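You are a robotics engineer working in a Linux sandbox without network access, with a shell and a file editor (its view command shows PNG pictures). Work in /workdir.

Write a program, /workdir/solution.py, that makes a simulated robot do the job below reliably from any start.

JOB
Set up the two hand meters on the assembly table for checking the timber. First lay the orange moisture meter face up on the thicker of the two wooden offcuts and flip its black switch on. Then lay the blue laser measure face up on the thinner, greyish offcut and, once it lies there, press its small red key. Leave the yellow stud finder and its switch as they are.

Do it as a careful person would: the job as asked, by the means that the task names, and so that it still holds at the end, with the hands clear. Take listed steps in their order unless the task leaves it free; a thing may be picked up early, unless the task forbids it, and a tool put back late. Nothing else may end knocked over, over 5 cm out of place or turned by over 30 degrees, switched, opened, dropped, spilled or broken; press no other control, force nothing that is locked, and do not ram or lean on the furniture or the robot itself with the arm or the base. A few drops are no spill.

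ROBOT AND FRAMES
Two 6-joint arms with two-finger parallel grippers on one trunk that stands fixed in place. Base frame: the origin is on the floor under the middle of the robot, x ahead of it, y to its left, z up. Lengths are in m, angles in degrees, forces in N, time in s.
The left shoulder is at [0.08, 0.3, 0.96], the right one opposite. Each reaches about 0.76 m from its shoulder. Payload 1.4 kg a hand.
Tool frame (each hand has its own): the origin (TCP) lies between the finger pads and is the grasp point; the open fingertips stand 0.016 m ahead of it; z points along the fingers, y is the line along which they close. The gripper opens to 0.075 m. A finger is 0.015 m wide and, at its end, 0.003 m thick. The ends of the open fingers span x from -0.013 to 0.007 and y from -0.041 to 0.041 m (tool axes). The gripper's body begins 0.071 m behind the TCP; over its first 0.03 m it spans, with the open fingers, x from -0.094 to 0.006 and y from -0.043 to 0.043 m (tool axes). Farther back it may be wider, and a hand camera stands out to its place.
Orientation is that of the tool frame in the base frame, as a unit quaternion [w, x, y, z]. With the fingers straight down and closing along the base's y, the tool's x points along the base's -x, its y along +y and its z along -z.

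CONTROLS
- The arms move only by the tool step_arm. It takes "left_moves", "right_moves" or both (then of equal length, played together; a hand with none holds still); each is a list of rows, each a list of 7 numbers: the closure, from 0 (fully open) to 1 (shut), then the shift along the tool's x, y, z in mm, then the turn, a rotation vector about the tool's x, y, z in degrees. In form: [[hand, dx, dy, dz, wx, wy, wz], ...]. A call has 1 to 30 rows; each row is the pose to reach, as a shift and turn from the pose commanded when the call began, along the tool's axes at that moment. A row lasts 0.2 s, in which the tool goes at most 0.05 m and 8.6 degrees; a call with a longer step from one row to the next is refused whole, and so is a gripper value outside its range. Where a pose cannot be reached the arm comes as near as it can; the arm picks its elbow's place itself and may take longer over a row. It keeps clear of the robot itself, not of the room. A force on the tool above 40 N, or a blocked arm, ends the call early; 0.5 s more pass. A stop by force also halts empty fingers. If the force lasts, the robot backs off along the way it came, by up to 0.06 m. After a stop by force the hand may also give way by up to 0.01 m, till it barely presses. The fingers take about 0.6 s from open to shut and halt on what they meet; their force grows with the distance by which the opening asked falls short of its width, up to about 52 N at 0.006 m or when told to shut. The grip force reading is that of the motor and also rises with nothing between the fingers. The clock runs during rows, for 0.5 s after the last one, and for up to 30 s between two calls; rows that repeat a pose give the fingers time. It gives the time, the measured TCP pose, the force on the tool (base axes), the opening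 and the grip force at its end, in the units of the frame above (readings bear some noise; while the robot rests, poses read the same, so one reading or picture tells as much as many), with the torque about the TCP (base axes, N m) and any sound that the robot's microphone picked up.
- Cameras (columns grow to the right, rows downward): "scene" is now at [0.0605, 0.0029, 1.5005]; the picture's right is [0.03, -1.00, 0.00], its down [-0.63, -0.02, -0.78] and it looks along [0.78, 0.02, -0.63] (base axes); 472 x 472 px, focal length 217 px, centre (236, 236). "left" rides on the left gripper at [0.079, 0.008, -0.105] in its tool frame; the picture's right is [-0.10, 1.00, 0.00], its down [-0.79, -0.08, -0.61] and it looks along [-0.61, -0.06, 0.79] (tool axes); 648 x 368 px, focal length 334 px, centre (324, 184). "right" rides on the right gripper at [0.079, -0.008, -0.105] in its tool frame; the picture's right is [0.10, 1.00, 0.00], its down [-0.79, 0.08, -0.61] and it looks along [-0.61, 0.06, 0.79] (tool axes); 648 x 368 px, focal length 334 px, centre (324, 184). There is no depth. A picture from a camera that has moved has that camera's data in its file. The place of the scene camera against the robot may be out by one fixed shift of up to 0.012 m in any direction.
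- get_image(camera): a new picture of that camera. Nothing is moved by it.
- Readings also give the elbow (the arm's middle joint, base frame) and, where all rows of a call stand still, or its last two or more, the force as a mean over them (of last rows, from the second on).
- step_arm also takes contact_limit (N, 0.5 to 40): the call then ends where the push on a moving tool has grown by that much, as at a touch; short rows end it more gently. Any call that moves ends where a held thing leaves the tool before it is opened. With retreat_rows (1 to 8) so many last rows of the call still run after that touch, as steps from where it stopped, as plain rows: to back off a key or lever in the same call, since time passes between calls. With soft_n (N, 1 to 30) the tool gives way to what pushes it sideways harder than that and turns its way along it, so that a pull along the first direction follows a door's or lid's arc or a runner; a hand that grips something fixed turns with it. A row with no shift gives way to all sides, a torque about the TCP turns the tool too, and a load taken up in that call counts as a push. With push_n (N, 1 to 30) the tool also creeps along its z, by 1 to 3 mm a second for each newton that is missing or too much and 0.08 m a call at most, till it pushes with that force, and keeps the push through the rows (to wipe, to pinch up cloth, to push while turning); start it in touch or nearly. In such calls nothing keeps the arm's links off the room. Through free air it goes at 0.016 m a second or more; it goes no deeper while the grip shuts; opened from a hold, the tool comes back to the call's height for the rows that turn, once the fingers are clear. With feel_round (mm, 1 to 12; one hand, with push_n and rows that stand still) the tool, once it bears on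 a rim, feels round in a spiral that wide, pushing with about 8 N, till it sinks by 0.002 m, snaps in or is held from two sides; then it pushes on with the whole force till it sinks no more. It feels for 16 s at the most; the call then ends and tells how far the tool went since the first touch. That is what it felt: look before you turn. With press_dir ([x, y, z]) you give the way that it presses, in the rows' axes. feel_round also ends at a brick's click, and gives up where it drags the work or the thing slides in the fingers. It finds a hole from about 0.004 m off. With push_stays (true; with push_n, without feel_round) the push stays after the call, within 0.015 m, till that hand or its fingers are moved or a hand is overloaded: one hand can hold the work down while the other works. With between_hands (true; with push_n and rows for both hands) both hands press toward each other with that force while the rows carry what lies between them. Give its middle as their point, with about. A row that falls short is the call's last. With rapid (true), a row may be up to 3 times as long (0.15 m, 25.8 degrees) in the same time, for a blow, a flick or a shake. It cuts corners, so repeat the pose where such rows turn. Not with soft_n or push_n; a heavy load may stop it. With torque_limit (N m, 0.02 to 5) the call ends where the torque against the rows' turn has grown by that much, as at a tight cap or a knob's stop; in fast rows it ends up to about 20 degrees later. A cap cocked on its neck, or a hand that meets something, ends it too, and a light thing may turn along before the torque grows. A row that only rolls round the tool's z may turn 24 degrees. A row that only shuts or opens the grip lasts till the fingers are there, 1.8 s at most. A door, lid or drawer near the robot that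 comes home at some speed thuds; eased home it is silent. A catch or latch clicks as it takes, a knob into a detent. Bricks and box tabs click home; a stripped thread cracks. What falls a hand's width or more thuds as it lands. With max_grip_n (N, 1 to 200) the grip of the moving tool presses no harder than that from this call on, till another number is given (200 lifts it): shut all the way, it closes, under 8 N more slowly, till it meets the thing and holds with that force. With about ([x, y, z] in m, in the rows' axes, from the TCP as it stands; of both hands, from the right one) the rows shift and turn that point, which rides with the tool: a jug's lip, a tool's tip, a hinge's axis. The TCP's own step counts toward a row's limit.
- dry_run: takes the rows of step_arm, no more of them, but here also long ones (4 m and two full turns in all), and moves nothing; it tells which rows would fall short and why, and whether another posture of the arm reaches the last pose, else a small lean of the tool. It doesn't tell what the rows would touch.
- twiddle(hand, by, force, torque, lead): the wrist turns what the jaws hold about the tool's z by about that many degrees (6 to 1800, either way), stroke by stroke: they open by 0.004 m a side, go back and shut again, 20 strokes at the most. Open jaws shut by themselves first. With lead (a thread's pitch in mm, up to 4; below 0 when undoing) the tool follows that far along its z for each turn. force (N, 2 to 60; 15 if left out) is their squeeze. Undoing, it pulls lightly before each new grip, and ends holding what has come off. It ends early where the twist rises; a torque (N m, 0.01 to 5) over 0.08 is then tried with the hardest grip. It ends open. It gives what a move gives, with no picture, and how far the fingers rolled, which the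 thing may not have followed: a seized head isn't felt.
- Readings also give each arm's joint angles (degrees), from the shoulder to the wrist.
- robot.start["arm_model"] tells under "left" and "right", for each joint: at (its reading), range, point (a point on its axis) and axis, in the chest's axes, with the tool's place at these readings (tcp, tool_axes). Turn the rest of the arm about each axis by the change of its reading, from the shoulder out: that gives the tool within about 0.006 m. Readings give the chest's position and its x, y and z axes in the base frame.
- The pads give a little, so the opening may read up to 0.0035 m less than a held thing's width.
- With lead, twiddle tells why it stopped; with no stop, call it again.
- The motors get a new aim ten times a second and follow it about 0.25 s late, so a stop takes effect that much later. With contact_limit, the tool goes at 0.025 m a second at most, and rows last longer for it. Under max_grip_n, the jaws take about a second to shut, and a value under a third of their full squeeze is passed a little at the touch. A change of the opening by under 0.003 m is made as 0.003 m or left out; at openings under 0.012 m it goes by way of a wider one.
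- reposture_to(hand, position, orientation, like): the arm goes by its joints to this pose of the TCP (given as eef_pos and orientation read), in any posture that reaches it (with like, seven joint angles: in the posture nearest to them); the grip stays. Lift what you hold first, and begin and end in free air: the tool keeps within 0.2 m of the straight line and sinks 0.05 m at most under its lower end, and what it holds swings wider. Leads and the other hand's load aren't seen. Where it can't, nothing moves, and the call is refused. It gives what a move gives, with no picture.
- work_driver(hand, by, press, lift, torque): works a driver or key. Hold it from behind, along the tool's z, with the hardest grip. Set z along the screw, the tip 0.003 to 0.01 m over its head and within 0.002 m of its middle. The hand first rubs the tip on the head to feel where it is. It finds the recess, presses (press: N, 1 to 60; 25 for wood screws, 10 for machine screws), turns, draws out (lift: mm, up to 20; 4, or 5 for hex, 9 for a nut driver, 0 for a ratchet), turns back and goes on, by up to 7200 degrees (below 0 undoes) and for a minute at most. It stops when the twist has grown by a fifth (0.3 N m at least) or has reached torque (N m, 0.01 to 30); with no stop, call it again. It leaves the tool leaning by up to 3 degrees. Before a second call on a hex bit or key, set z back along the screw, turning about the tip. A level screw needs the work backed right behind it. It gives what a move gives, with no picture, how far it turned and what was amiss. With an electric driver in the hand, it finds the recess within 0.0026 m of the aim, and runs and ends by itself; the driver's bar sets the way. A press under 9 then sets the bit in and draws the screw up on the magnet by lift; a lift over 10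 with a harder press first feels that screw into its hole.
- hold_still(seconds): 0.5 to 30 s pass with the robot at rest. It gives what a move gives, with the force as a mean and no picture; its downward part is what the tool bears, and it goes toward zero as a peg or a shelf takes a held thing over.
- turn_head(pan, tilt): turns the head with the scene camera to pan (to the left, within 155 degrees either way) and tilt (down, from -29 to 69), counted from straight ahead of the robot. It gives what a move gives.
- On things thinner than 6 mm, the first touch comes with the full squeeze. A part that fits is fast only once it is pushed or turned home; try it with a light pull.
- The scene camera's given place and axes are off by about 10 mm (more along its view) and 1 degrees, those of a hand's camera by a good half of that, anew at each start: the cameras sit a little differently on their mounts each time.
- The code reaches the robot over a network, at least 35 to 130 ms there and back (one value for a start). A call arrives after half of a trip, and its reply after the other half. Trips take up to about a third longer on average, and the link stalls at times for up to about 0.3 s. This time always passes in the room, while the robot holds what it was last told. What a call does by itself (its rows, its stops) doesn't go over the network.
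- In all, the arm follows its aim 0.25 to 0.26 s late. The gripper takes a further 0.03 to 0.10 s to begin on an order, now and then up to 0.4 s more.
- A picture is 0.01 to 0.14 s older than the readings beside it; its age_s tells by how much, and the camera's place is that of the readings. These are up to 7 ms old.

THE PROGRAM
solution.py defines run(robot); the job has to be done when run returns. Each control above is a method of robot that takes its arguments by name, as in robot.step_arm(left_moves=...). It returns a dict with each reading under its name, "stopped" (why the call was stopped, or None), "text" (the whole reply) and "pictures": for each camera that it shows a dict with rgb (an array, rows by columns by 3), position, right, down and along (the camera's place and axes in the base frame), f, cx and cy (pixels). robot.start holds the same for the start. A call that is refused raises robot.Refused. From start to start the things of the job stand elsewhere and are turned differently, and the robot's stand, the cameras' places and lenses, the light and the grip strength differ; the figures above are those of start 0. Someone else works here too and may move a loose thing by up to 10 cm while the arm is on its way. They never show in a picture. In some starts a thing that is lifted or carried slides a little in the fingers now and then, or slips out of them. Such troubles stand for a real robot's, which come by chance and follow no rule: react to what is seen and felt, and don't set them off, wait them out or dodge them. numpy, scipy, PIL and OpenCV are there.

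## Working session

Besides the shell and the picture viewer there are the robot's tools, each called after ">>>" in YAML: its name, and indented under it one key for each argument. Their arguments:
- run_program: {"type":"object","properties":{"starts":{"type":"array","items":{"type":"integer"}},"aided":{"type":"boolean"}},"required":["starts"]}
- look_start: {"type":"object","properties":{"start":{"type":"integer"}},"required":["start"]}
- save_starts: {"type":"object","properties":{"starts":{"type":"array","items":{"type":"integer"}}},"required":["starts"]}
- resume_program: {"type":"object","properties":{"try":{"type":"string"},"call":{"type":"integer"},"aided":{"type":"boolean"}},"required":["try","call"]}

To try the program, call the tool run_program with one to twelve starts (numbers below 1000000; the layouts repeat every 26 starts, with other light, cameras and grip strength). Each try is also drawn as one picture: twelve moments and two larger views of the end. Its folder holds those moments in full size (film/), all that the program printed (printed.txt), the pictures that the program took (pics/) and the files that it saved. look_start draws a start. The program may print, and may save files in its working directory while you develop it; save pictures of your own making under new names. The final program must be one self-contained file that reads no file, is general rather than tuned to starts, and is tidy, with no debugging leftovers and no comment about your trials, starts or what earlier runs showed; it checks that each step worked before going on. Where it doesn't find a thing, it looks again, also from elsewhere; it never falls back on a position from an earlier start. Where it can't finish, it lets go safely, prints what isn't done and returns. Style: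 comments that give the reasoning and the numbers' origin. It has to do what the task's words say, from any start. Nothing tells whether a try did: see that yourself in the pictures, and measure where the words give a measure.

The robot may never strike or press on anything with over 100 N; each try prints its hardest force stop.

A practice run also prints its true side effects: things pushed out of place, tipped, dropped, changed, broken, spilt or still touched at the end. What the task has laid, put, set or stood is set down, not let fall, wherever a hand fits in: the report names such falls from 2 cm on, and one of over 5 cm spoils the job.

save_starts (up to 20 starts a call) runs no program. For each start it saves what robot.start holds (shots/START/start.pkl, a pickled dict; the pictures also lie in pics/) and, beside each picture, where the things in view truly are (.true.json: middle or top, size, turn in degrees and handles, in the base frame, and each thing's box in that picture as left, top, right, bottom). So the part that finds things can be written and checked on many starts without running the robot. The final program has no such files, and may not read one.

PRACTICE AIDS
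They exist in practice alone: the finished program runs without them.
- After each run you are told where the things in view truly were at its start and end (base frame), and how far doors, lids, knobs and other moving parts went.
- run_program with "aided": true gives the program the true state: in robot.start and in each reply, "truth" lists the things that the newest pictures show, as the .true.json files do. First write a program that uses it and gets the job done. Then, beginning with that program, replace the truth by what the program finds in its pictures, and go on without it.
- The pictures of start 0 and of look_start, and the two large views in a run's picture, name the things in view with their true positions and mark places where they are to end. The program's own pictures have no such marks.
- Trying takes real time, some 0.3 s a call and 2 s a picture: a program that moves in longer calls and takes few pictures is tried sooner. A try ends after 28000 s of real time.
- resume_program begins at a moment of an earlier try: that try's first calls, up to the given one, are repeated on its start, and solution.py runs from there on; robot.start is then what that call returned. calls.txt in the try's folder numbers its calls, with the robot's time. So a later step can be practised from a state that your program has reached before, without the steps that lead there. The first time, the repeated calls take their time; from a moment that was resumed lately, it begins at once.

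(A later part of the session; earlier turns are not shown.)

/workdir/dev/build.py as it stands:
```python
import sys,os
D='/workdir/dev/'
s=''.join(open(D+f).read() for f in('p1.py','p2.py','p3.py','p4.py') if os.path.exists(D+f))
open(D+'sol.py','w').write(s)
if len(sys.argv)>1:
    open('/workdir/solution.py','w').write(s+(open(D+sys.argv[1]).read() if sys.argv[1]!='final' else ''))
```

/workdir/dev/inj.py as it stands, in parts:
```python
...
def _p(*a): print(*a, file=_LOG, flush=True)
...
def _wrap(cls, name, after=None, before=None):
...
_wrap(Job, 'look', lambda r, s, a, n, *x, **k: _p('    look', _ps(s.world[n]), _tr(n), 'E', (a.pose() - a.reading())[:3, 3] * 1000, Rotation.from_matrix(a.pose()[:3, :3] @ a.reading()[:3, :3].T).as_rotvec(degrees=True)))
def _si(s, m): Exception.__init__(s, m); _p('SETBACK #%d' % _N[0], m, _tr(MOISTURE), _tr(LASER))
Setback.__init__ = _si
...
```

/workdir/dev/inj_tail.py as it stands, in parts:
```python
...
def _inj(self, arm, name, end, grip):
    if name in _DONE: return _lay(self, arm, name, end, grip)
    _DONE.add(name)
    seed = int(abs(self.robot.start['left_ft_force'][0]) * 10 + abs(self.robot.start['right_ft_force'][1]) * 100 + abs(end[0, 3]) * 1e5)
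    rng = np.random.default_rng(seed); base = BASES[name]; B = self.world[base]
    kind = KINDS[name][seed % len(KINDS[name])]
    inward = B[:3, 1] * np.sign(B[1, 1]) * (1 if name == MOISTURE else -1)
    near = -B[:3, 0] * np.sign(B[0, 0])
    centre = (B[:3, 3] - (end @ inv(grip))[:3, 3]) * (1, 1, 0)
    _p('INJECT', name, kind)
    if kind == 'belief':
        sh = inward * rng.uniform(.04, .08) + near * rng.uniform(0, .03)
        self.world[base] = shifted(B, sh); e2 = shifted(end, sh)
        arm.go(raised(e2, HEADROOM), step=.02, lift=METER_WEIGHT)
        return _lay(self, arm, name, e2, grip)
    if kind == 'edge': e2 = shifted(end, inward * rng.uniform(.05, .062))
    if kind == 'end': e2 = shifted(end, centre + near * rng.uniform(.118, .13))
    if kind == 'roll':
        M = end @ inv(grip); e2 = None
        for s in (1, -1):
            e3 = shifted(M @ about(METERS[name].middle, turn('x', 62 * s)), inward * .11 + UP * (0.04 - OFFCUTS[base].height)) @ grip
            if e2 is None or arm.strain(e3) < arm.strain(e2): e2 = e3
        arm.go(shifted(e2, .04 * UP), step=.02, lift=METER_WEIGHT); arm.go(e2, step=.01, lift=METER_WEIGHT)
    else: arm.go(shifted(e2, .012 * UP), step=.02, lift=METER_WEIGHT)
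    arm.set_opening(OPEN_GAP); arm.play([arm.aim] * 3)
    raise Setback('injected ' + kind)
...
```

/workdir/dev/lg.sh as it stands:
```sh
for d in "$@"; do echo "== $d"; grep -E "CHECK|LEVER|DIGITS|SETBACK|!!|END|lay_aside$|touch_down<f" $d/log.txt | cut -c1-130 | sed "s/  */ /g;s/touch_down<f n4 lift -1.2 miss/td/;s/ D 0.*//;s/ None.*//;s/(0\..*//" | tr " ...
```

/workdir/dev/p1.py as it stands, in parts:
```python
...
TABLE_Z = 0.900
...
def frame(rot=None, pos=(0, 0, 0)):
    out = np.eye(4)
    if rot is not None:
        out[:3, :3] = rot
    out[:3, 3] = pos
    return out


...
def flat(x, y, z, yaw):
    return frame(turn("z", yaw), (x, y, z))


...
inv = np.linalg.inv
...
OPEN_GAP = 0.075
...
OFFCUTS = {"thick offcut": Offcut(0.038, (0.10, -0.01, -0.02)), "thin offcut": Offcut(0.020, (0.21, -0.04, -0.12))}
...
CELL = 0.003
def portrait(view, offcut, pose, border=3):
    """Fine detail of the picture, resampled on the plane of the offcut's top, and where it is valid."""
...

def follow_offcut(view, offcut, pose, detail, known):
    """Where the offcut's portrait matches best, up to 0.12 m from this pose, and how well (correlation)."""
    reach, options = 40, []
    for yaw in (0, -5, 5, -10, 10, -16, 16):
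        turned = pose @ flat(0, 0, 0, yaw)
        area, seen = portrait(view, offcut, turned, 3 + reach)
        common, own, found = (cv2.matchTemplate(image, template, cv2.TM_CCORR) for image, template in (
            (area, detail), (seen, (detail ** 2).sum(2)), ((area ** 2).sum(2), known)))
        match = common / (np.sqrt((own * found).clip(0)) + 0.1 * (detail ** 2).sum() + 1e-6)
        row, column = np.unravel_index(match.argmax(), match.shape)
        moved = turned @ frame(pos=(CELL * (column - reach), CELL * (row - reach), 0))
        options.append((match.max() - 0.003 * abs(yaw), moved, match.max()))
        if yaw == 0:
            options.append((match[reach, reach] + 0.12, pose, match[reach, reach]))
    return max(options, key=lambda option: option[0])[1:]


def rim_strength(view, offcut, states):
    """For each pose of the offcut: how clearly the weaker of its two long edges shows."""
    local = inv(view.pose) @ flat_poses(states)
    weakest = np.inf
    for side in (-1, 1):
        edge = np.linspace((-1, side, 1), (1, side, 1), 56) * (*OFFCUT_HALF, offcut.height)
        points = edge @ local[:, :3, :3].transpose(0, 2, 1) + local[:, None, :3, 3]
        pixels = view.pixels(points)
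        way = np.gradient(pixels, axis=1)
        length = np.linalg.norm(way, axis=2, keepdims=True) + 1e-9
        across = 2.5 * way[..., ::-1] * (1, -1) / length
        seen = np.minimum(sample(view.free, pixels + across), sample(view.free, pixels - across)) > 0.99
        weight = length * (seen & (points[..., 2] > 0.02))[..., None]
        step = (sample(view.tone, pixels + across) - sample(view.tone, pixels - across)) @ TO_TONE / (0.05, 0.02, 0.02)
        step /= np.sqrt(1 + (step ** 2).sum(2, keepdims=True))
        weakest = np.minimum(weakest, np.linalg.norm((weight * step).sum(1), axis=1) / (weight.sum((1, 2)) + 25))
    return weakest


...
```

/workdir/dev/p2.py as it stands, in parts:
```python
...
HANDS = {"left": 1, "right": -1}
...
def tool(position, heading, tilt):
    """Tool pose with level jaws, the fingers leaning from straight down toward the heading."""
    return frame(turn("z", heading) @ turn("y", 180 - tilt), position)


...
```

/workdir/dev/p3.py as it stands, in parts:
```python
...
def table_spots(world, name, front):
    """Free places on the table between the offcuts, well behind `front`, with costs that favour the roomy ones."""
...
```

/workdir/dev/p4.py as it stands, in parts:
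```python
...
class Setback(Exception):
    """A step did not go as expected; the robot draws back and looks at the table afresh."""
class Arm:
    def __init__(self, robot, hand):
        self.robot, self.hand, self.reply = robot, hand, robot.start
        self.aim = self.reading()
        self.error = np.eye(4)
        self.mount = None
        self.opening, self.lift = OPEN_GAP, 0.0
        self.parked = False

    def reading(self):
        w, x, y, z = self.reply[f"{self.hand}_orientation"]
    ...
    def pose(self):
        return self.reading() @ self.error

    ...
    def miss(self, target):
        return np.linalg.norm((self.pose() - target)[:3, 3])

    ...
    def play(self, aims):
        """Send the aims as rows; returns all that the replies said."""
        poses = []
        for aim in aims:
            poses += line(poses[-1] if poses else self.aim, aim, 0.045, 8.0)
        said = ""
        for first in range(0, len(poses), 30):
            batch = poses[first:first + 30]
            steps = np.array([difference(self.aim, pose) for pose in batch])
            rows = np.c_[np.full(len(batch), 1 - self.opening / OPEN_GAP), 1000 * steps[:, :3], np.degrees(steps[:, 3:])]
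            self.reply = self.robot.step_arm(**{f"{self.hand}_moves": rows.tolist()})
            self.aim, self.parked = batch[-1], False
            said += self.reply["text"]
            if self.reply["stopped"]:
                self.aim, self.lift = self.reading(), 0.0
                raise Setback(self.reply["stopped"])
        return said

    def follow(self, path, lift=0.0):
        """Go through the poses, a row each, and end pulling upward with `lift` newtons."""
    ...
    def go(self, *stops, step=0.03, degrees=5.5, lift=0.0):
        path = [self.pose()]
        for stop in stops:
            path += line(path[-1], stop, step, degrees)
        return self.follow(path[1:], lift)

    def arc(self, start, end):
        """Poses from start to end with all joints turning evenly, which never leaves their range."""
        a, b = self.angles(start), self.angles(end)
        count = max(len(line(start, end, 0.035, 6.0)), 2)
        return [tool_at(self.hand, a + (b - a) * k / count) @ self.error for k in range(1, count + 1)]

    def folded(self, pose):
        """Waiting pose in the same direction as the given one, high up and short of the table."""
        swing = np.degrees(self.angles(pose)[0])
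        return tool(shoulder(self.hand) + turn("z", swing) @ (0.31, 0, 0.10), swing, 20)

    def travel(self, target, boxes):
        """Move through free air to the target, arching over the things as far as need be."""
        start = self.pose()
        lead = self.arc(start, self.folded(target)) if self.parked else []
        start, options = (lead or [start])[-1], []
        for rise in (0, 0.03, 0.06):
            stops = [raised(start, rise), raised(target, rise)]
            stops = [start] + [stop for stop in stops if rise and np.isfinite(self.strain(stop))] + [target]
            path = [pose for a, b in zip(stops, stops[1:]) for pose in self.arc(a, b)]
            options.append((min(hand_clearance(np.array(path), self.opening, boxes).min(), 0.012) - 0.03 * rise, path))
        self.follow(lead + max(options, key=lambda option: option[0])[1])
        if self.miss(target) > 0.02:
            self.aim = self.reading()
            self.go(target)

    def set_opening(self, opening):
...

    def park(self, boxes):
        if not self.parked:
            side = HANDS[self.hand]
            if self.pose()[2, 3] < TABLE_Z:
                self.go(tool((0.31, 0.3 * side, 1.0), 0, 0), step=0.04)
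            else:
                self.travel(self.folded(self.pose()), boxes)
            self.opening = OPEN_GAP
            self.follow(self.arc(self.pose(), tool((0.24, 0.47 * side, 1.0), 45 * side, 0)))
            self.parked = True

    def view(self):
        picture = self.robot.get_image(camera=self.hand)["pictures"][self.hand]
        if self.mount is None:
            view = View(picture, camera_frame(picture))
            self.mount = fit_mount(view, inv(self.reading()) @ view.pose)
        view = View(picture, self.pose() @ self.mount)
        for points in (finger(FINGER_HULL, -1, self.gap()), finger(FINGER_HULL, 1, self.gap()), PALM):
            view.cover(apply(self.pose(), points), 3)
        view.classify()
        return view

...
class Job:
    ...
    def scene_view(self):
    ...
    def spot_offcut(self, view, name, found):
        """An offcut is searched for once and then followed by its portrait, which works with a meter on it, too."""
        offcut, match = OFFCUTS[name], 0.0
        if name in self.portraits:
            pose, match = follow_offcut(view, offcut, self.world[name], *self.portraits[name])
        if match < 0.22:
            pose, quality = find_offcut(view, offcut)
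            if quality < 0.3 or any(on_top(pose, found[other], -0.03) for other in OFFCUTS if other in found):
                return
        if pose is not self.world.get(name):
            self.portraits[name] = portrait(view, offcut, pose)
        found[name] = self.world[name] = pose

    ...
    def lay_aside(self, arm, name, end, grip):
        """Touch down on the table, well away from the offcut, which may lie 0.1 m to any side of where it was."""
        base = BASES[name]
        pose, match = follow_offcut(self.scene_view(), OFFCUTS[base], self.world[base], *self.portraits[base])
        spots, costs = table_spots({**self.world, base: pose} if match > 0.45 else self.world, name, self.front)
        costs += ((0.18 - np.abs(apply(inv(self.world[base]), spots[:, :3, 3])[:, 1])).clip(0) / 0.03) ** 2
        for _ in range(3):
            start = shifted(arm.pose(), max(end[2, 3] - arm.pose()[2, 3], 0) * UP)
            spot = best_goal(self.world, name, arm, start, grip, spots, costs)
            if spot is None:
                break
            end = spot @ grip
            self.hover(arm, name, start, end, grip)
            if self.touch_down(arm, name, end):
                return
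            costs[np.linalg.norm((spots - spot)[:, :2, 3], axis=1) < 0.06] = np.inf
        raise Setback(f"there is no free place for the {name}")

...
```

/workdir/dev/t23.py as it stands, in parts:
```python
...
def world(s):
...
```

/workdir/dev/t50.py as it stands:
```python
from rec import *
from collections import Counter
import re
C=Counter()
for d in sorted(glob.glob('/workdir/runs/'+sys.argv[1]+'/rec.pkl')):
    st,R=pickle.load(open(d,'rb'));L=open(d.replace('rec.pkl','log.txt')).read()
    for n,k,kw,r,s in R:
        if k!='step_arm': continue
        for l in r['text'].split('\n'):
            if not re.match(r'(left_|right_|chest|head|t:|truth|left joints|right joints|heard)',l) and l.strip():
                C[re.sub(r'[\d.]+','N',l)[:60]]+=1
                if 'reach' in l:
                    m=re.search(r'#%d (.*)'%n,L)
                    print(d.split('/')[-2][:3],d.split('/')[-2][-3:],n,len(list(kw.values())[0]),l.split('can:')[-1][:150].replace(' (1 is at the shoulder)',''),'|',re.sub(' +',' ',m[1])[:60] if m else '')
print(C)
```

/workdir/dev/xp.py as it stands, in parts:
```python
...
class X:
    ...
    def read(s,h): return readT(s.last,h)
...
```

```bash
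cd /workdir/dev && python3 - <<'E'
import pickle
st,R=pickle.load(open('/workdir/runs/025_start227/rec.pkl','rb'))
for n,k,kw,r,s in R:
    if n in (16,20,25): print(n,k,r['text'],list(r.keys()),'\n')
E
grep -n -B40 -A12 "no free place" /workdir/runs/025_start230/log.txt | cut -c1-170
```

```text
16 step_arm t: 49.4
left_eef_pos: [0.5426, 0.0141, 0.9534]
left_orientation: [0.36, 0.104, 0.927, -0.031]
left_ft_force: [-0.5, 0.4, -1.2]
left_mean force: [-1.79, 0.97, -0.75]
left_ft_torque: [0.12, 0.08, -0.01]
left_finger_gap: 0.0746
left_gripper_force: 0.1
left_joint angles: [33.9, 39.4, 0.0, 64.7, 35.9, 104.9, 15.5]
left_elbow: [0.216, 0.196, 1.1639]
left hand out of reach, approached as far as the arm can: row 1 (row 1: the arm can't take that pose from this posture; short by 0.0 m and 3.0 degrees)
right_eef_pos: [0.2392, -0.4713, 0.9993]
right_orientation: [0.001, 0.384, 0.924, -0.004]
right_ft_force: [0.1, 0.0, 0.0]
right_mean force: [0.77, -0.82, 0.63]
right_ft_torque: [0.0, 0.02, 0.01]
right_finger_gap: 0.075
right_gripper_force: 0.1
right_joint angles: [-43.7, 4.1, 0.0, 95.9, 79.7, 90.4, 1.5]
right_elbow: [0.0879, -0.3271, 1.2232]
left joints allow a turn about the tool's z of: [130.0, -100.0]
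chest position: [0.0, -0.0, 0.96]
chest axes: [[1.0, 0.0, 0.0], [0.0, 1.0, 0.0], [0.0, 0.0, 1.0]]
head pan, tilt: [3.1, 47.9] ['stopped', 'text', 't', 'left_eef_pos', 'left_orientation', 'left_ft_force', 'left_mean force', 'left_ft_torque', 'left_finger_gap', 'left_gripper_force', 'left_joint angles', 'left_elbow', 'left hand out of reach, approached as far as the arm can', 'right_eef_pos', 'right_orientation', 'right_ft_force', 'right_mean force', 'right_ft_torque', 'right_finger_gap', 'right_gripper_force', 'right_joint angles', 'right_elbow', "left joints allow a turn about the tool's z of", 'chest position', 'chest axes', 'head pan, tilt', 'truth', 'pictures'] 

20 step_arm t: 55.2
left_eef_pos: [0.3193, 0.1321, 1.0777]
left_orientation: [0.108, 0.276, 0.954, -0.031]
left_ft_force: [-3.0, 1.2, -1.7]
left_ft_torque: [0.0, 0.01, -0.02]
left_finger_gap: 0.0746
left_gripper_force: 0.0
left_joint angles: [32.9, 10.4, 0.0, 69.6, 87.2, 90.2, 0.6]
left_elbow: [0.1169, 0.2629, 1.2201]
left hand out of reach, approached as far as the arm can: row 1 (row 1: joint 4 at its end (1 is at the shoulder); short by 0.012 m and 3.0 degrees)
right_eef_pos: [0.2392, -0.4712, 0.9993]
right_orientation: [0.001, 0.384, 0.924, -0.004]
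right_ft_force: [1.4, 0.1, 0.9]
right_ft_torque: [0.02, 0.04, 0.02]
right_finger_gap: 0.075
right_gripper_force: 0.1
right_joint angles: [-43.7, 4.1, 0.0, 95.9, 79.7, 90.4, 1.5]
right_elbow: [0.0879, -0.3271, 1.2232]
left joints allow a turn about the tool's z of: [120.0, -120.0]
chest position: [0.0, -0.0, 0.96]
chest axes: [[1.0, 0.0, 0.0], [0.0, 1.0, 0.0], [0.0, 0.0, 1.0]]
head pan, tilt: [3.1, 47.9] ['stopped', 'text', 't', 'left_eef_pos', 'left_orientation', 'left_ft_force', 'left_ft_torque', 'left_finger_gap', 'left_gripper_force', 'left_joint angles', 'left_elbow', 'left hand out of reach, approached as far as the arm can', 'right_eef_pos', 'right_orientation', 'right_ft_force', 'right_ft_torque', 'right_finger_gap', 'right_gripper_force', 'right_joint angles', 'right_elbow', "left joints allow a turn about the tool's z of", 'chest position', 'chest axes', 'head pan, tilt', 'truth', 'pictures'] 

25 step_arm t: 68.5
left_eef_pos: [0.0718, 0.0097, 1.1063]
left_orientation: [0.196, 0.731, 0.651, -0.056]
left_ft_force: [4.5, 4.2, -3.4]
left_ft_torque: [-0.16, 0.34, -0.01]
left_finger_gap: 0.0742
left_gripper_force: 0.0
left_joint angles: [95.0, 0.8, 0.0, 74.8, 83.8, 101.8, -3.9]
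left_elbow: [0.0579, 0.2762, 1.2241]
left hand out of reach, approached as far as the arm can: row 9 (row 9: the arm would meet the robot's body; short by 0.017 m and 4.0 degrees)
right_eef_pos: [0.2391, -0.4712, 0.9993]
right_orientation: [0.001, 0.384, 0.923, -0.004]
right_ft_force: [0.0, 0.5, -0.2]
right_ft_torque: [0.01, 0.0, 0.03]
right_finger_gap: 0.075
right_gripper_force: 0.1
right_joint angles: [-43.7, 4.1, 0.0, 95.9, 79.7, 90.4, 1.5]
right_elbow: [0.0879, -0.3271, 1.2232]
left joints allow a turn about the tool's z of: [0.0, -100.0]
chest position: [0.0, -0.0, 0.96]
chest axes: [[1.0, 0.0, 0.0], [0.0, 1.0, 0.0], [0.0, 0.0, 1.0]]
head pan, tilt: [-22.0, 47.9] ['stopped', 'text', 't', 'left_eef_pos', 'left_orientation', 'left_ft_force', 'left_ft_torque', 'left_finger_gap', 'left_gripper_force', 'left_joint angles', 'left_elbow', 'left hand out of reach, approached as far as the arm can', 'right_eef_pos', 'right_orientation', 'right_ft_force', 'right_ft_torque', 'right_finger_gap', 'right_gripper_force', 'right_joint angles', 'right_elbow', "left joints allow a turn about the tool's z of", 'chest position', 'chest axes', 'head pan, tilt', 'truth', 'pictures'] 

1-      #1 l go<park n4 lift 0.0 miss [-2.   0.   1.9] D 0.391 gap 75.0
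2-      #2 l park<survey n8 lift 0.0 miss [-1.1 -0.5 -2.1] D 0.389 gap 75.0
3-      #3 r go<park n4 lift 0.0 miss [-1.8 -0.1  2.3] D 0.391 gap 75.0
4-      #4 r park<survey n8 lift 0.0 miss [ 0.5  0.5 -4.6] D 0.390 gap 75.0
5-    offcut q 0.65 (0.705 0.317 0.900 y38 up 0)
6-    offcut q 0.62 (0.593 -0.091 0.900 y-179 up 0)
7-SURVEY #6 shift [0. 0. 0.] 
8-   thin  (0.705 0.317 0.900 y38 up 0) T[0.691 0.293 0.910 y-143 t0] 
9-   thick (0.593 -0.091 0.900 y-179 up 0) T[0.580 -0.101 0.919 y0 t0] 
10-   moist (0.600 0.041 0.900 y35 up 0) T[0.594 0.028 0.914 y35 t0] 
11-   laser (0.517 0.152 0.900 y10 up 0) T[0.507 0.132 0.914 y10 t0] 
12-   stud  (0.741 0.084 0.900 y-93 up 0) T[0.729 0.063 0.915 y-89 t0] 
13-   smoke (0.613 -0.241 0.900 y0 up 0) T[0.610 -0.251 0.918 y0 t0]
14-  plan cost 4.7 right grip [ 0.  0. 19.] tilt 52 lean 0 skew 9 open 75 goal (0.593 -0.091 0.938 y1 up 0)
15-      #7 r travel<come_up n22 lift 0.0 miss [2.8 0.9 1.8] D 0.494 gap 75.0
16-    fit #8 q 0.87 seen 1.00 (0.588 0.042 0.917 y32 up 6)
17-    fit #8 q 0.87 seen 1.00 (0.587 0.042 0.917 y32 up 6)
18-    look (0.583 0.032 0.900 y33 up 0) T[0.594 0.028 0.914 y35 t0] E [ -0.   -0.  -11.9] [-5.5  2.4 -0. ]
19-  plan cost 3.4 right grip [-10.   0.  19.] tilt 40 lean 0 skew 9 open 75 goal (0.577 -0.100 0.938 y1 up 0)
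20-  >> pick
21-      #9 r travel<line_up n3 lift 0.0 miss [ 1.   0.6 -3.2] D 0.471 gap 75.0
22-    fit #10 q 0.81 seen 1.00 (0.587 0.029 0.906 y33 up 2)
23-    look (0.585 0.028 0.900 y33 up 0) T[0.594 0.028 0.914 y35 t0] E [  0.    0.  -16.3] [-5.3  2.3 -0. ]
24-      #11 r go<line_up n1 lift 0.0 miss [-0.5  1.  -2.8] D 0.469 gap 75.0
25-    fit #12 q 0.88 seen 1.00 (0.585 0.030 0.900 y32 up 0)
26-    look (0.584 0.030 0.900 y33 up 0) T[0.594 0.028 0.914 y35 t0] E [  0.   0. -16.] [-5.1  2.7 -0. ]
27-      #13 r go<pick n6 lift 0.0 miss [-0.6  2.   0.7] D 0.485 gap 75.0
28-      #14 grip 39 -> 47.8
29-      #15 r go<hover n5 lift 1.7 miss [-0.3  0.6 -2. ] D 0.491 gap 47.8
30-      #16 r go<hover n6 lift 1.7 miss [ 1.2 -0.9 -2.6] D 0.452 gap 47.8
31-INJECT moisture meter belief
32-      #17 r go<_inj n5 lift 1.7 miss [-1.4  1.  -0.2] D 0.466 gap 47.8
33-    CHECK #18 q 0.32 [-0.2 24. ] (0.549 -0.024 0.900 y-179 up 0) T[0.580 -0.101 0.919 y0 t0]
34-      #19 r go<hover n1 lift 1.7 miss [-0.1 -0.5  0.1] D 0.466 gap 47.8
35-      #20 r go<hover n2 lift 1.7 miss [-0.8  1.9  1.4] D 0.482 gap 47.8
36-  >> touch_down
37-      #21 r go<touch_down n5 lift 1.7 miss [-0.9  0.8 -2.7] D 0.476 gap 47.8
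38-      #22 r touch_down<f n4 lift -1.2 miss [ -8.5  -2.7 -14.9] D 0.471 gap 47.8
39-  >> lay_aside
40-    follow q 0.27 [-18.7  65.8]
41:SETBACK #23 there is no free place for the moisture meter T[0.550 -0.006 0.930 y5 t3] T[0.507 0.132 0.914 y10 t0]
42-      #24 r go<let_go n4 lift 0.0 miss [ 1.2  2.1 -0.8] D 0.464 gap 47.8
43-      #25 r relax<release n3 lift 0.0 miss [0.6 0.8 0.5] D 0.464 gap 47.8
44-      #26 grip 66 -> 65.8
45-      #27 r go<withdraw n4 lift 0.0 miss [-0.9 -1.5 -2. ] D 0.460 gap 65.8
46-      #28 r travel<park n8 lift 0.0 miss [ 0.2 -1.  -0.7] D 0.423 gap 65.8
47-      #29 r park<survey n15 lift 0.0 miss [-1.   0.4 -1.5] D 0.396 gap 74.8
48-    follow q 0.72 [0. 0.]
49-    follow q 0.74 [ 27.8 -77.7]
50-SURVEY #31 shift [-15.4 -10.4   0. ] 
51-   thin  (0.689 0.307 0.900 y38 up 0) T[0.691 0.293 0.910 y-143 t0] 
52-   thick (0.576 -0.102 0.900 y-179 up 0) T[0.580 -0.101 0.919 y0 t0] 
53-   moist (0.540 0.002 0.900 y6 up 0) T[0.552 -0.002 0.914 y5 t0] 
```

```bash
cd /workdir && cat runs/02[2345]_*/log.txt | grep "follow q" | awk '{m=($4=="[0." && $5=="0.]")?"stay":"MOVED"; print m,$3}' | sort | uniq -c | awk '{printf "%s %s x%s; ",$2,$3,$1}'; echo; cat runs/02[2345]_*/log.txt | grep "offcut q" | awk '{print $3}' | sort | tr '\n' ' '; echo; grep -H "follow q" runs/02[2345]_*/log.txt | grep -v "\[0. 0.\]" | cut -c1-100
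```

```text
MOVED 0.18 x1; MOVED 0.21 x1; MOVED 0.22 x1; MOVED 0.23 x1; MOVED 0.24 x1; MOVED 0.25 x3; MOVED 0.27 x3; MOVED 0.28 x4; MOVED 0.29 x5; MOVED 0.30 x1; MOVED 0.32 x1; MOVED 0.52 x1; MOVED 0.60 x1; MOVED 0.69 x1; MOVED 0.74 x2; MOVED 0.86 x1; stay 0.31 x1; stay 0.43 x1; stay 0.45 x1; stay 0.46 x3; stay 0.51 x3; stay 0.52 x3; stay 0.53 x11; stay 0.54 x4; stay 0.55 x3; stay 0.56 x2; stay 0.57 x2; stay 0.60 x1; stay 0.61 x1; stay 0.67 x1; stay 0.69 x1; stay 0.70 x1; stay 0.71 x6; stay 0.72 x2; stay 0.73 x4; stay 0.74 x13; stay 0.75 x3; stay 0.77 x3; stay 0.78 x6; stay 0.82 x6; stay 0.87 x3; 
0.26 0.32 0.33 0.34 0.47 0.47 0.50 0.50 0.50 0.50 0.52 0.52 0.53 0.53 0.55 0.55 0.56 0.57 0.58 0.59 0.60 0.60 0.61 0.61 0.62 0.62 0.62 0.63 0.63 0.64 0.65 0.65 0.66 0.66 0.69 0.70 0.71 0.72 0.73 0.75 0.77 0.78 0.79 
runs/025_start227/log.txt:    follow q 0.32 [114.9 -90.9]
runs/025_start227/log.txt:    follow q 0.60 [-75.   -2.5]
runs/025_start227/log.txt:    follow q 0.22 [112.9 -21.8]
runs/025_start227/log.txt:    follow q 0.74 [-0.1 42.1]
runs/025_start227/log.txt:    follow q 0.18 [78.9 -9.3]
runs/025_start227/log.txt:    follow q 0.23 [132.3 -12.1]
runs/025_start227/log.txt:    follow q 0.24 [132.3 -12.1]
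runs/025_start227/log.txt:    follow q 0.21 [ 66.5 -16.6]
runs/025_start227/log.txt:    follow q 0.27 [126.7 -14.2]
runs/025_start227/log.txt:    follow q 0.29 [126.7 -14.2]
runs/025_start227/log.txt:    follow q 0.25 [121.  -16.2]
runs/025_start227/log.txt:    follow q 0.30 [126.7 -14.2]
runs/025_start227/log.txt:    follow q 0.29 [123.8 -15.2]
runs/025_start227/log.txt:    follow q 0.28 [126.7 -14.2]
runs/025_start227/log.txt:    follow q 0.28 [126.7 -14.2]
runs/025_start227/log.txt:    follow q 0.25 [126.7 -14.2]
runs/025_start227/log.txt:    follow q 0.29 [126.7 -14.2]
runs/025_start227/log.txt:    follow q 0.29 [126.7 -14.2]
runs/025_start227/log.txt:    follow q 0.25 [129.5 -13.1]
runs/025_start227/log.txt:    follow q 0.28 [123.8 -15.2]
runs/025_start227/log.txt:    follow q 0.27 [126.7 -14.2]
runs/025_start227/log.txt:    follow q 0.29 [126.7 -14.2]
runs/025_start229/log.txt:    follow q 0.28 [107.2  66.4]
runs/025_start229/log.txt:    follow q 0.86 [  4.5 -57.1]
runs/025_start229/log.txt:    follow q 0.69 [19.7 54.5]
runs/025_start230/log.txt:    follow q 0.27 [-18.7  65.8]
runs/025_start230/log.txt:    follow q 0.74 [ 27.8 -77.7]
runs/025_start230/log.txt:    follow q 0.52 [0.5 4.2]
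```

```bash
cd /workdir/dev && mkdir -p old/v7 && cp p1.py p2.py p3.py p4.py old/v7/ && python3 - <<'E'
import re
s=open('p1.py').read()
a=s.index('def follow_offcut');b=s.index('def rim_strength')
s=s[:a]+'''def follow_offcut(view, offcut, pose, detail, known):
    """Where the offcut's portrait matches, up to 0.12 m from this pose, and how well (correlation).

    The table's own grain gives chance matches of up to a third, so a new place has to beat that clearly.
    """
    reach, options = round(0.12 / CELL), []
    for yaw in (0, -5, 5, -10, 10, -16, 16):
        turned = pose @ flat(0, 0, 0, yaw)
        area, seen = portrait(view, offcut, turned, 3 + reach)
        common, own, found = (cv2.matchTemplate(image, template, cv2.TM_CCORR) for image, template in (
            (area, detail), (seen, (detail ** 2).sum(2)), ((area ** 2).sum(2), known)))
        match = common / (np.sqrt((own * found).clip(0)) + 0.1 * (detail ** 2).sum() + 1e-6)
        row, column = np.unravel_index(match.argmax(), match.shape)
        moved = turned @ frame(pos=(CELL * (column - reach), CELL * (row - reach), 0))
        options.append((match.max() - 0.003 * abs(yaw), moved, match.max()))
        if yaw == 0:
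            options.append((max(match[reach, reach] + 0.12, 0.4), pose, match[reach, reach]))
    return max(options, key=lambda option: option[0])[1:]


'''+s[b:]
open('p1.py','w').write(s)

s=open('p4.py').read()
s=s.replace('''        self.parked = False

    def reading''','''        self.parked, self.aim_known = False, True

    def reading''')
s=s.replace('''            if self.reply["stopped"]:
                self.aim, self.lift = self.reading(), 0.0
                raise Setback(self.reply["stopped"])
''','''            if self.reply["stopped"] or "out of reach" in self.reply["text"]:
                self.aim, self.lift, self.aim_known = self.reading(), 0.0, False
                raise Setback(self.reply["stopped"] or f"the {self.hand} arm fell short")
''')
s=s.replace('''        self.follow(lead + max(options, key=lambda option: option[0])[1])
        if self.miss(target) > 0.02:
            self.aim = self.reading()
            self.go(target)
''','''        self.follow(lead + max(options, key=lambda option: option[0])[1])
''')
a=s.index('    def park(self');b=s.index('    def view(self')
s=s[:a]+'''    def anchor(self, pose):
        """Name a pose outright. Rows only count from the last aim, which is unknown once a call has ended early."""
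        x, y, z, w = Rotation.from_matrix(pose[:3, :3]).as_quat()
        try:
            self.reply = self.robot.reposture_to(hand=self.hand, position=pose[:3, 3].tolist(), orientation=[w, x, y, z],
                                                 like=list(self.reply[f"{self.hand}_joint angles"]))
        except self.robot.Refused:
            return
        if not self.reply["stopped"]:
            self.aim, self.aim_known = pose, True

    def park(self, boxes):
        if self.parked:
            return
        side = HANDS[self.hand]
        if self.pose()[2, 3] < TABLE_Z:
            self.go(tool((0.31, 0.3 * side, 1.0), 0, 0), step=0.04)
        else:
            self.travel(self.folded(self.pose()), boxes)
        self.opening, rest = OPEN_GAP, tool((0.24, 0.47 * side, 1.0), 45 * side, 0)
        self.follow(self.arc(self.pose(), rest))
        if not self.aim_known or self.miss(rest) > 0.02:
            self.anchor(rest @ inv(self.error))
        self.parked = True

'''+s[b:]
s=s.replace('''            if quality < 0.3 or any(''','''            if quality < 0.4 - 0.05 * min(self.setbacks, 2) or any(''')
s=s.replace('''        pose, match = follow_offcut(self.scene_view(), OFFCUTS[base], self.world[base], *self.portraits[base])
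        spots, costs = table_spots({**self.world, base: pose} if match > 0.45 else self.world, name, self.front)
''','''        pose, _ = follow_offcut(self.scene_view(), OFFCUTS[base], self.world[base], *self.portraits[base])
        spots, costs = table_spots({**self.world, base: pose}, name, self.front)
''')
open('p4.py','w').write(s)
E
grep -n "joint angles" -r /workdir/start0/*.txt /workdir/start0 2>/dev/null | head -3; python3 - <<'E'
import pickle
st,R=pickle.load(open('/workdir/runs/025_start227/rec.pkl','rb'))
print(st['left_joint angles'], type(st['left_joint angles']))
E
```

```text
[0.2, 26.2, 0.0, 92.5, 61.8, 89.8, -0.2] <class 'list'>
```

```bash
cd /workdir/dev && python3 - <<'E'
s=open('dbg.py').read()
if 'anchor' not in s:
    s=s.replace("def _si(s, m)","_wrap(Arm, 'anchor', lambda r, s, P: _p('      ANCHOR #%d' % _N[0], s.aim_known, (s.reading() - P)[:3, 3] * 1000))\ndef _si(s, m)")
    open('dbg.py','w').write(s)
E
(cat dbg.py; echo "KINDS={MOISTURE:['belief','edge'],LASER:['belief','roll']}"; cat inj_tail.py) > inj.py; python3 build.py inj.py; python3 -c "import sys;sys.path.insert(0,'/workdir/dev');import sol"
```

```text
(no output)
```

>>> run_program:
  starts: [227,228]
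  aided: true

```text
start 227: the program ran to its end; ended at 297 s after 156 calls; force stops 0; side effects: none; picture: runs/026_start227/film.png
truly, at the start (base frame, m): moisture meter middle [0.567, 0.047, 0.914], turned -90.0 degrees; stud offcut middle [0.584, -0.055, 0.919], turned -4.0 degrees; laser measure middle [0.525, 0.144, 0.914], turned 122.0 degrees; floor plank offcut middle [0.639, 0.288, 0.91], turned -4.0 degrees; stud finder middle [0.793, 0.183, 0.915], turned 88.0 degrees; smoke detector middle [0.61, -0.233, 0.918], turned -90.0 degrees; smoke detector battery cover middle [0.634, -0.233, 0.939], turned to -0.0 degrees (shut 0.0, open 110.0); wire nut middle [0.537, -0.375, 0.687], turned -104.0 degrees; dry cell middle [0.557, -0.216, 0.681], turned -89.0 degrees; dry cell middle [0.558, -0.143, 0.681], turned -87.0 degrees; dust cloth middle [0.624, 0.499, 0.902], its own corners [[0.494, 0.616, 0.901], [0.505, 0.377, 0.902], [0.747, 0.387, 0.901], [0.735, 0.622, 0.901]], 100% lying open; batteries drawer middle [0.654, -0.25, 0.7], slid to 0.0 (shut 0.0, open 0.34); dry cell middle [0.558, -0.073, 0.681], turned -86.0 degrees; magnetic catch middle [0.572, 0.644, 0.68], turned -96.0 degrees
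truly, at the end (base frame, m): moisture meter middle [0.552, -0.06, 0.952], turned -115.0 degrees; stud offcut middle [0.584, -0.055, 0.919], turned -4.0 degrees; moisture meter switch middle [0.533, -0.05, 0.977], turned to 50.0 degrees (shut 0.0, open 50.0); laser measure middle [0.639, 0.291, 0.934], turned 88.0 degrees; floor plank offcut middle [0.639, 0.288, 0.91], turned -4.0 degrees; laser measure m button middle [0.651, 0.29, 0.952], slid to -0.0 (shut 0.0, open 0.004); stud finder middle [0.793, 0.183, 0.915], turned 88.0 degrees; nine volt battery middle [0.571, -0.531, 0.908], turned -70.0 degrees; dust cloth middle [0.624, 0.499, 0.902], its own corners [[0.494, 0.616, 0.901], [0.505, 0.377, 0.902], [0.747, 0.387, 0.901], [0.735, 0.622, 0.901]], 100% lying open; smoke detector middle [0.61, -0.233, 0.918], turned -90.0 degrees
truly, parts that move: smoke detector battery cover turns from 0 (shut) to 110 (open) degrees: -0 at the start, -0 to -0 on the way, -0 at the end; batteries drawer slides from 0 (shut) to 340 (open) mm: 0 at the start, 0 to 0 on the way, 0 at the end; moisture meter switch turns from 0 (shut) to 50 (open) degrees: -0 at the start, -0 to 50 on the way, 50 at the end; laser measure m button slides from 0 (shut) to 4 (open) mm: -0 at the start, -0 to 4 on the way, -0 at the end; bulb test board switch turns from 0 (shut) to 50 (open) degrees: -0 at the start, -0 to -0 on the way, -0 at the end; stud finder switch turns from 0 (shut) to 50 (open) degrees: -0 at the start, -0 to -0 on the way, -0 at the end; smoke detector test button slides from 0 (shut) to 4 (open) mm: -0 at the start, -0 to -0 on the way, -0 at the end; tag printer cover turns from 0 (shut) to 90 (open) degrees: -0 at the start, -0 to -0 on the way, -0 at the end
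Setback: the left arm fell short.

start 228: the program ran to its end; ended at 295 s after 158 calls; force stops 0; side effects: none; picture: runs/026_start228/film.png
truly, at the start (base frame, m): moisture meter middle [0.554, 0.077, 0.914], turned 69.0 degrees; stud offcut middle [0.621, -0.067, 0.919], turned 16.0 degrees; laser measure middle [0.513, 0.213, 0.914], turned 96.0 degrees; floor plank offcut middle [0.591, 0.343, 0.91], turned 5.0 degrees; stud finder middle [0.704, 0.143, 0.915], turned 157.0 degrees; smoke detector test button middle [0.578, -0.238, 0.94], slid to -0.0 (shut 0.0, open 0.004); smoke detector middle [0.61, -0.238, 0.918], turned -90.0 degrees; smoke detector battery cover middle [0.634, -0.238, 0.939], turned to -0.0 degrees (shut 0.0, open 110.0); dry cell middle [0.557, -0.116, 0.681], turned -89.0 degrees; batteries drawer middle [0.654, -0.15, 0.7], slid to 0.0 (shut 0.0, open 0.34); dry cell middle [0.558, -0.043, 0.681], turned -87.0 degrees; dust cloth middle [0.624, 0.599, 0.902], its own corners [[0.494, 0.716, 0.901], [0.505, 0.477, 0.902], [0.747, 0.487, 0.901], [0.735, 0.722, 0.901]], 100% lying open; dry cell middle [0.558, 0.027, 0.681], turned -86.0 degrees; work gloves middle [0.723, -0.551, 0.913], turned -2.0 degrees
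truly, at the end (base frame, m): moisture meter middle [0.587, -0.071, 0.952], turned 105.0 degrees; stud offcut middle [0.621, -0.067, 0.919], turned 16.0 degrees; laser measure middle [0.592, 0.344, 0.934], turned 94.0 degrees; floor plank offcut middle [0.591, 0.343, 0.91], turned 5.0 degrees; laser measure m button middle [0.604, 0.345, 0.952], slid to -0.0 (shut 0.0, open 0.004); stud finder middle [0.704, 0.143, 0.915], turned 157.0 degrees; nine volt battery middle [0.571, -0.431, 0.908], turned -70.0 degrees; smoke detector test button middle [0.578, -0.238, 0.94], slid to -0.0 (shut 0.0, open 0.004); dust cloth middle [0.624, 0.599, 0.902], its own corners [[0.494, 0.716, 0.901], [0.505, 0.477, 0.902], [0.747, 0.487, 0.901], [0.735, 0.722, 0.901]], 100% lying open; smoke detector middle [0.61, -0.238, 0.918], turned -90.0 degrees
truly, parts that move: smoke detector test button slides from 0 (shut) to 4 (open) mm: -0 at the start, -0 to -0 on the way, -0 at the end; smoke detector battery cover turns from 0 (shut) to 110 (open) degrees: -0 at the start, -0 to -0 on the way, -0 at the end; batteries drawer slides from 0 (shut) to 340 (open) mm: 0 at the start, 0 to 0 on the way, 0 at the end; moisture meter switch turns from 0 (shut) to 50 (open) degrees: -0 at the start, -0 to 50 on the way, 50 at the end; stud finder switch turns from 0 (shut) to 50 (open) degrees: -0 at the start, -0 to -0 on the way, -0 at the end; bulb test board switch turns from 0 (shut) to 50 (open) degrees: -0 at the start, -0 to -0 on the way, -0 at the end; laser measure m button slides from 0 (shut) to 4 (open) mm: -0 at the start, -0 to 4 on the way, -0 at the end; tag printer print button slides from 0 (shut) to 4 (open) mm: -0 at the start, -0 to -0 on the way, -0 at the end
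Setback: the left arm fell short.
Setback: injected roll.
```

```bash
cd /workdir && sh dev/lg.sh runs/026_*; for s in 227 228; do grep -B4 -A9 "ANCHOR" runs/026_start$s/log.txt | grep -E "#|ANCHOR" | cut -c1-120; echo; done; python3 dev/t50.py '026_*' 2>&1 | tail -5
```

```text
== runs/026_start227
SETBACK #16 the left arm fell short T[0.567 0.047 0.914 y0 t0] T[0.525 0.144 0.914 y-148 t0]; #32 l td [-0.1 0.2 8. ]; CHECK #49 q 0.55 [0.4 7.2] ; #53 l td [0. 0.1 8.7]; #57 l td [-1.2 1. 9. ]; LEVER -25.0; LEVER 25.0; CHECK #104 q 0.26 [ -0.7 -19.2] ; #108 l td [ -9.9 0.2 -14.4]; >> lay_aside; #113 l td [-2.2 0.3 3.1]; CHECK #130 q 0.65 [-0.3 -9.6] ; #132 l td [-0.1 0.4 8.8]; !! 148;END cpu 60;
== runs/026_start228
SETBACK #18 the left arm fell short T[0.554 0.077 0.914 y159 t0] T[0.513 0.213 0.914 y-174 t0]; #34 r td [ 2.2 1.5 11.5]; CHECK #51 q 0.36 [ 0.3 -1.2] ; #55 r td [-0.1 -0.2 5.7]; #59 r td [-0.1 1.1 6.5]; #63 r td [0.9 1.5 6.1]; LEVER -25.0; LEVER 25.0;SETBACK #118 injected roll T[0.587 -0.071 0.952 y-165 t0] T[0.513 0.213 0.914 y-174 t0]; CHECK #132 q 0.75 [ 0.3 -3.6] ; #134 l td [0.1 0.6 7.2]; !! 150;END cpu 61;
SETBACK #16 the left arm fell short T[0.567 0.047 0.914 y0 t0] T[0.525 0.144 0.914 y-148 t0]
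      #17 l go<withdraw n4 lift 0.0 miss [ 5.3  1.5 20.2] D 0.464 gap 74.8
      #18 l travel<park n7 lift 0.0 miss [ 6.8 -1.2 18.2] D 0.436 gap 74.8
      #19 l park<survey n14 lift 0.0 miss [ 6.7 -4.1  9.1] D 0.397 gap 74.8
      ANCHOR #20 True [ 1.9 -0.8 -1.2]
SURVEY #22 shift [-8.3 -8.8  0. ] 

SETBACK #18 the left arm fell short T[0.554 0.077 0.914 y159 t0] T[0.513 0.213 0.914 y-174 t0]
      #19 l go<withdraw n4 lift 0.0 miss [ 8.5 -6.1 24.9] D 0.450 gap 74.6
      #20 l travel<park n8 lift 0.0 miss [ 6.1 -1.7 21.3] D 0.435 gap 74.6
      #21 l park<survey n15 lift 0.0 miss [ 7.1 -5.7 11.5] D 0.396 gap 74.6
      ANCHOR #22 True [ 2.  -0.6 -1.2]
SURVEY #24 shift [-24.4   8.6   0. ] 

026 227 16 2  row 1 (row 1: the arm can't take that pose from this posture; short by 0.0 m and 3.0 degrees) | the left arm fell short T[0.567 0.047 0.914 y0 t0] T[0.525 0
026 228 18 2  row 1 (row 1: the arm can't take that pose from this posture; short by 0.0 m and 4.0 degrees) | the left arm fell short T[0.554 0.077 0.914 y159 t0] T[0.513
Counter({'left hand out of reach, approached as far as the arm can: ro': 2})
```

```bash
cd /workdir && for s in 227 228; do grep -A60 "ANCHOR" runs/026_start$s/log.txt | grep -E "^ +#" | head -6 | cut -c1-120; echo; done; grep -B3 -A6 "held thing" runs/025_start229/log.txt | cut -c1-130 | head -30
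```

```text
      #23 l travel<come_up n18 lift 0.0 miss [ 4.  -0.3 -0.3] D 0.482 gap 74.8
      #25 l travel<line_up n6 lift 0.0 miss [-0.2  0.4 -3.1] D 0.456 gap 55.6
      #27 l go<pick n6 lift 0.0 miss [-0.9  0.5  0.4] D 0.471 gap 55.6
      #28 grip 19 -> 27.6
      #29 l go<hover n2 lift 1.7 miss [-1.   1.2 -4.5] D 0.474 gap 27.6
      #30 l go<hover n12 lift 1.7 miss [-1.2  0.2 -0.5] D 0.498 gap 27.6

      #25 r travel<come_up n19 lift 0.0 miss [-0.8 -0.6 -0.2] D 0.487 gap 75.0
      #27 r travel<line_up n3 lift 0.0 miss [ 0.2 -0.2  1.2] D 0.489 gap 56.0
      #29 r go<pick n6 lift 0.0 miss [-1.   0.1  0.4] D 0.496 gap 56.0
      #30 grip 19 -> 27.7
      #31 r go<hover n2 lift 1.7 miss [-2.6 -0.2 -4. ] D 0.499 gap 27.7
      #32 r go<hover n12 lift 1.7 miss [-0.6 -1.1 -2.5] D 0.427 gap 27.7

    look (0.515 0.003 0.900 y16 up 0) T[0.524 0.003 0.914 y13 t0] E [ 0.   0.  -1.9] [ 0.4 -0.7  0. ]
      #65 r go<pick n6 lift 0.0 miss [ 0.1 -0.4 -0. ] D 0.475 gap 74.6
      #66 grip 39 -> 47.6
      !! 67 stopped in row 6 (right hand): the held thing left the tool; the commanded pose is now the measured one []
SETBACK #67 stopped in row 6 (right hand): the held thing left the tool; the commanded pose is now the measured one T[0.524 0.003 
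      #68 r go<withdraw n4 lift 0.0 miss [-0.1 -0.4  1.3] D 0.488 gap 38.6
      #69 r travel<park n6 lift 0.0 miss [-0.7 -0.6  1.9] D 0.428 gap 38.6
      #70 r park<survey n15 lift 0.0 miss [ 0.1  1.  -2.5] D 0.394 gap 74.6
    follow q 0.82 [0. 0.]
    follow q 0.87 [0. 0.]
SURVEY #72 shift [-16.   -8.9   0. ] 
```

```bash
cd /workdir/dev && sed -i 's/^    arm.set_opening(OPEN_GAP); arm.play/    arm.relax(); arm.set_opening(OPEN_GAP); arm.play/' inj_tail.py && (cat dbg.py; echo "KINDS={MOISTURE:['end'],LASER:['end']}"; cat inj_tail.py) > inj.py; python3 build.py inj.py
```

```text
(no output)
```

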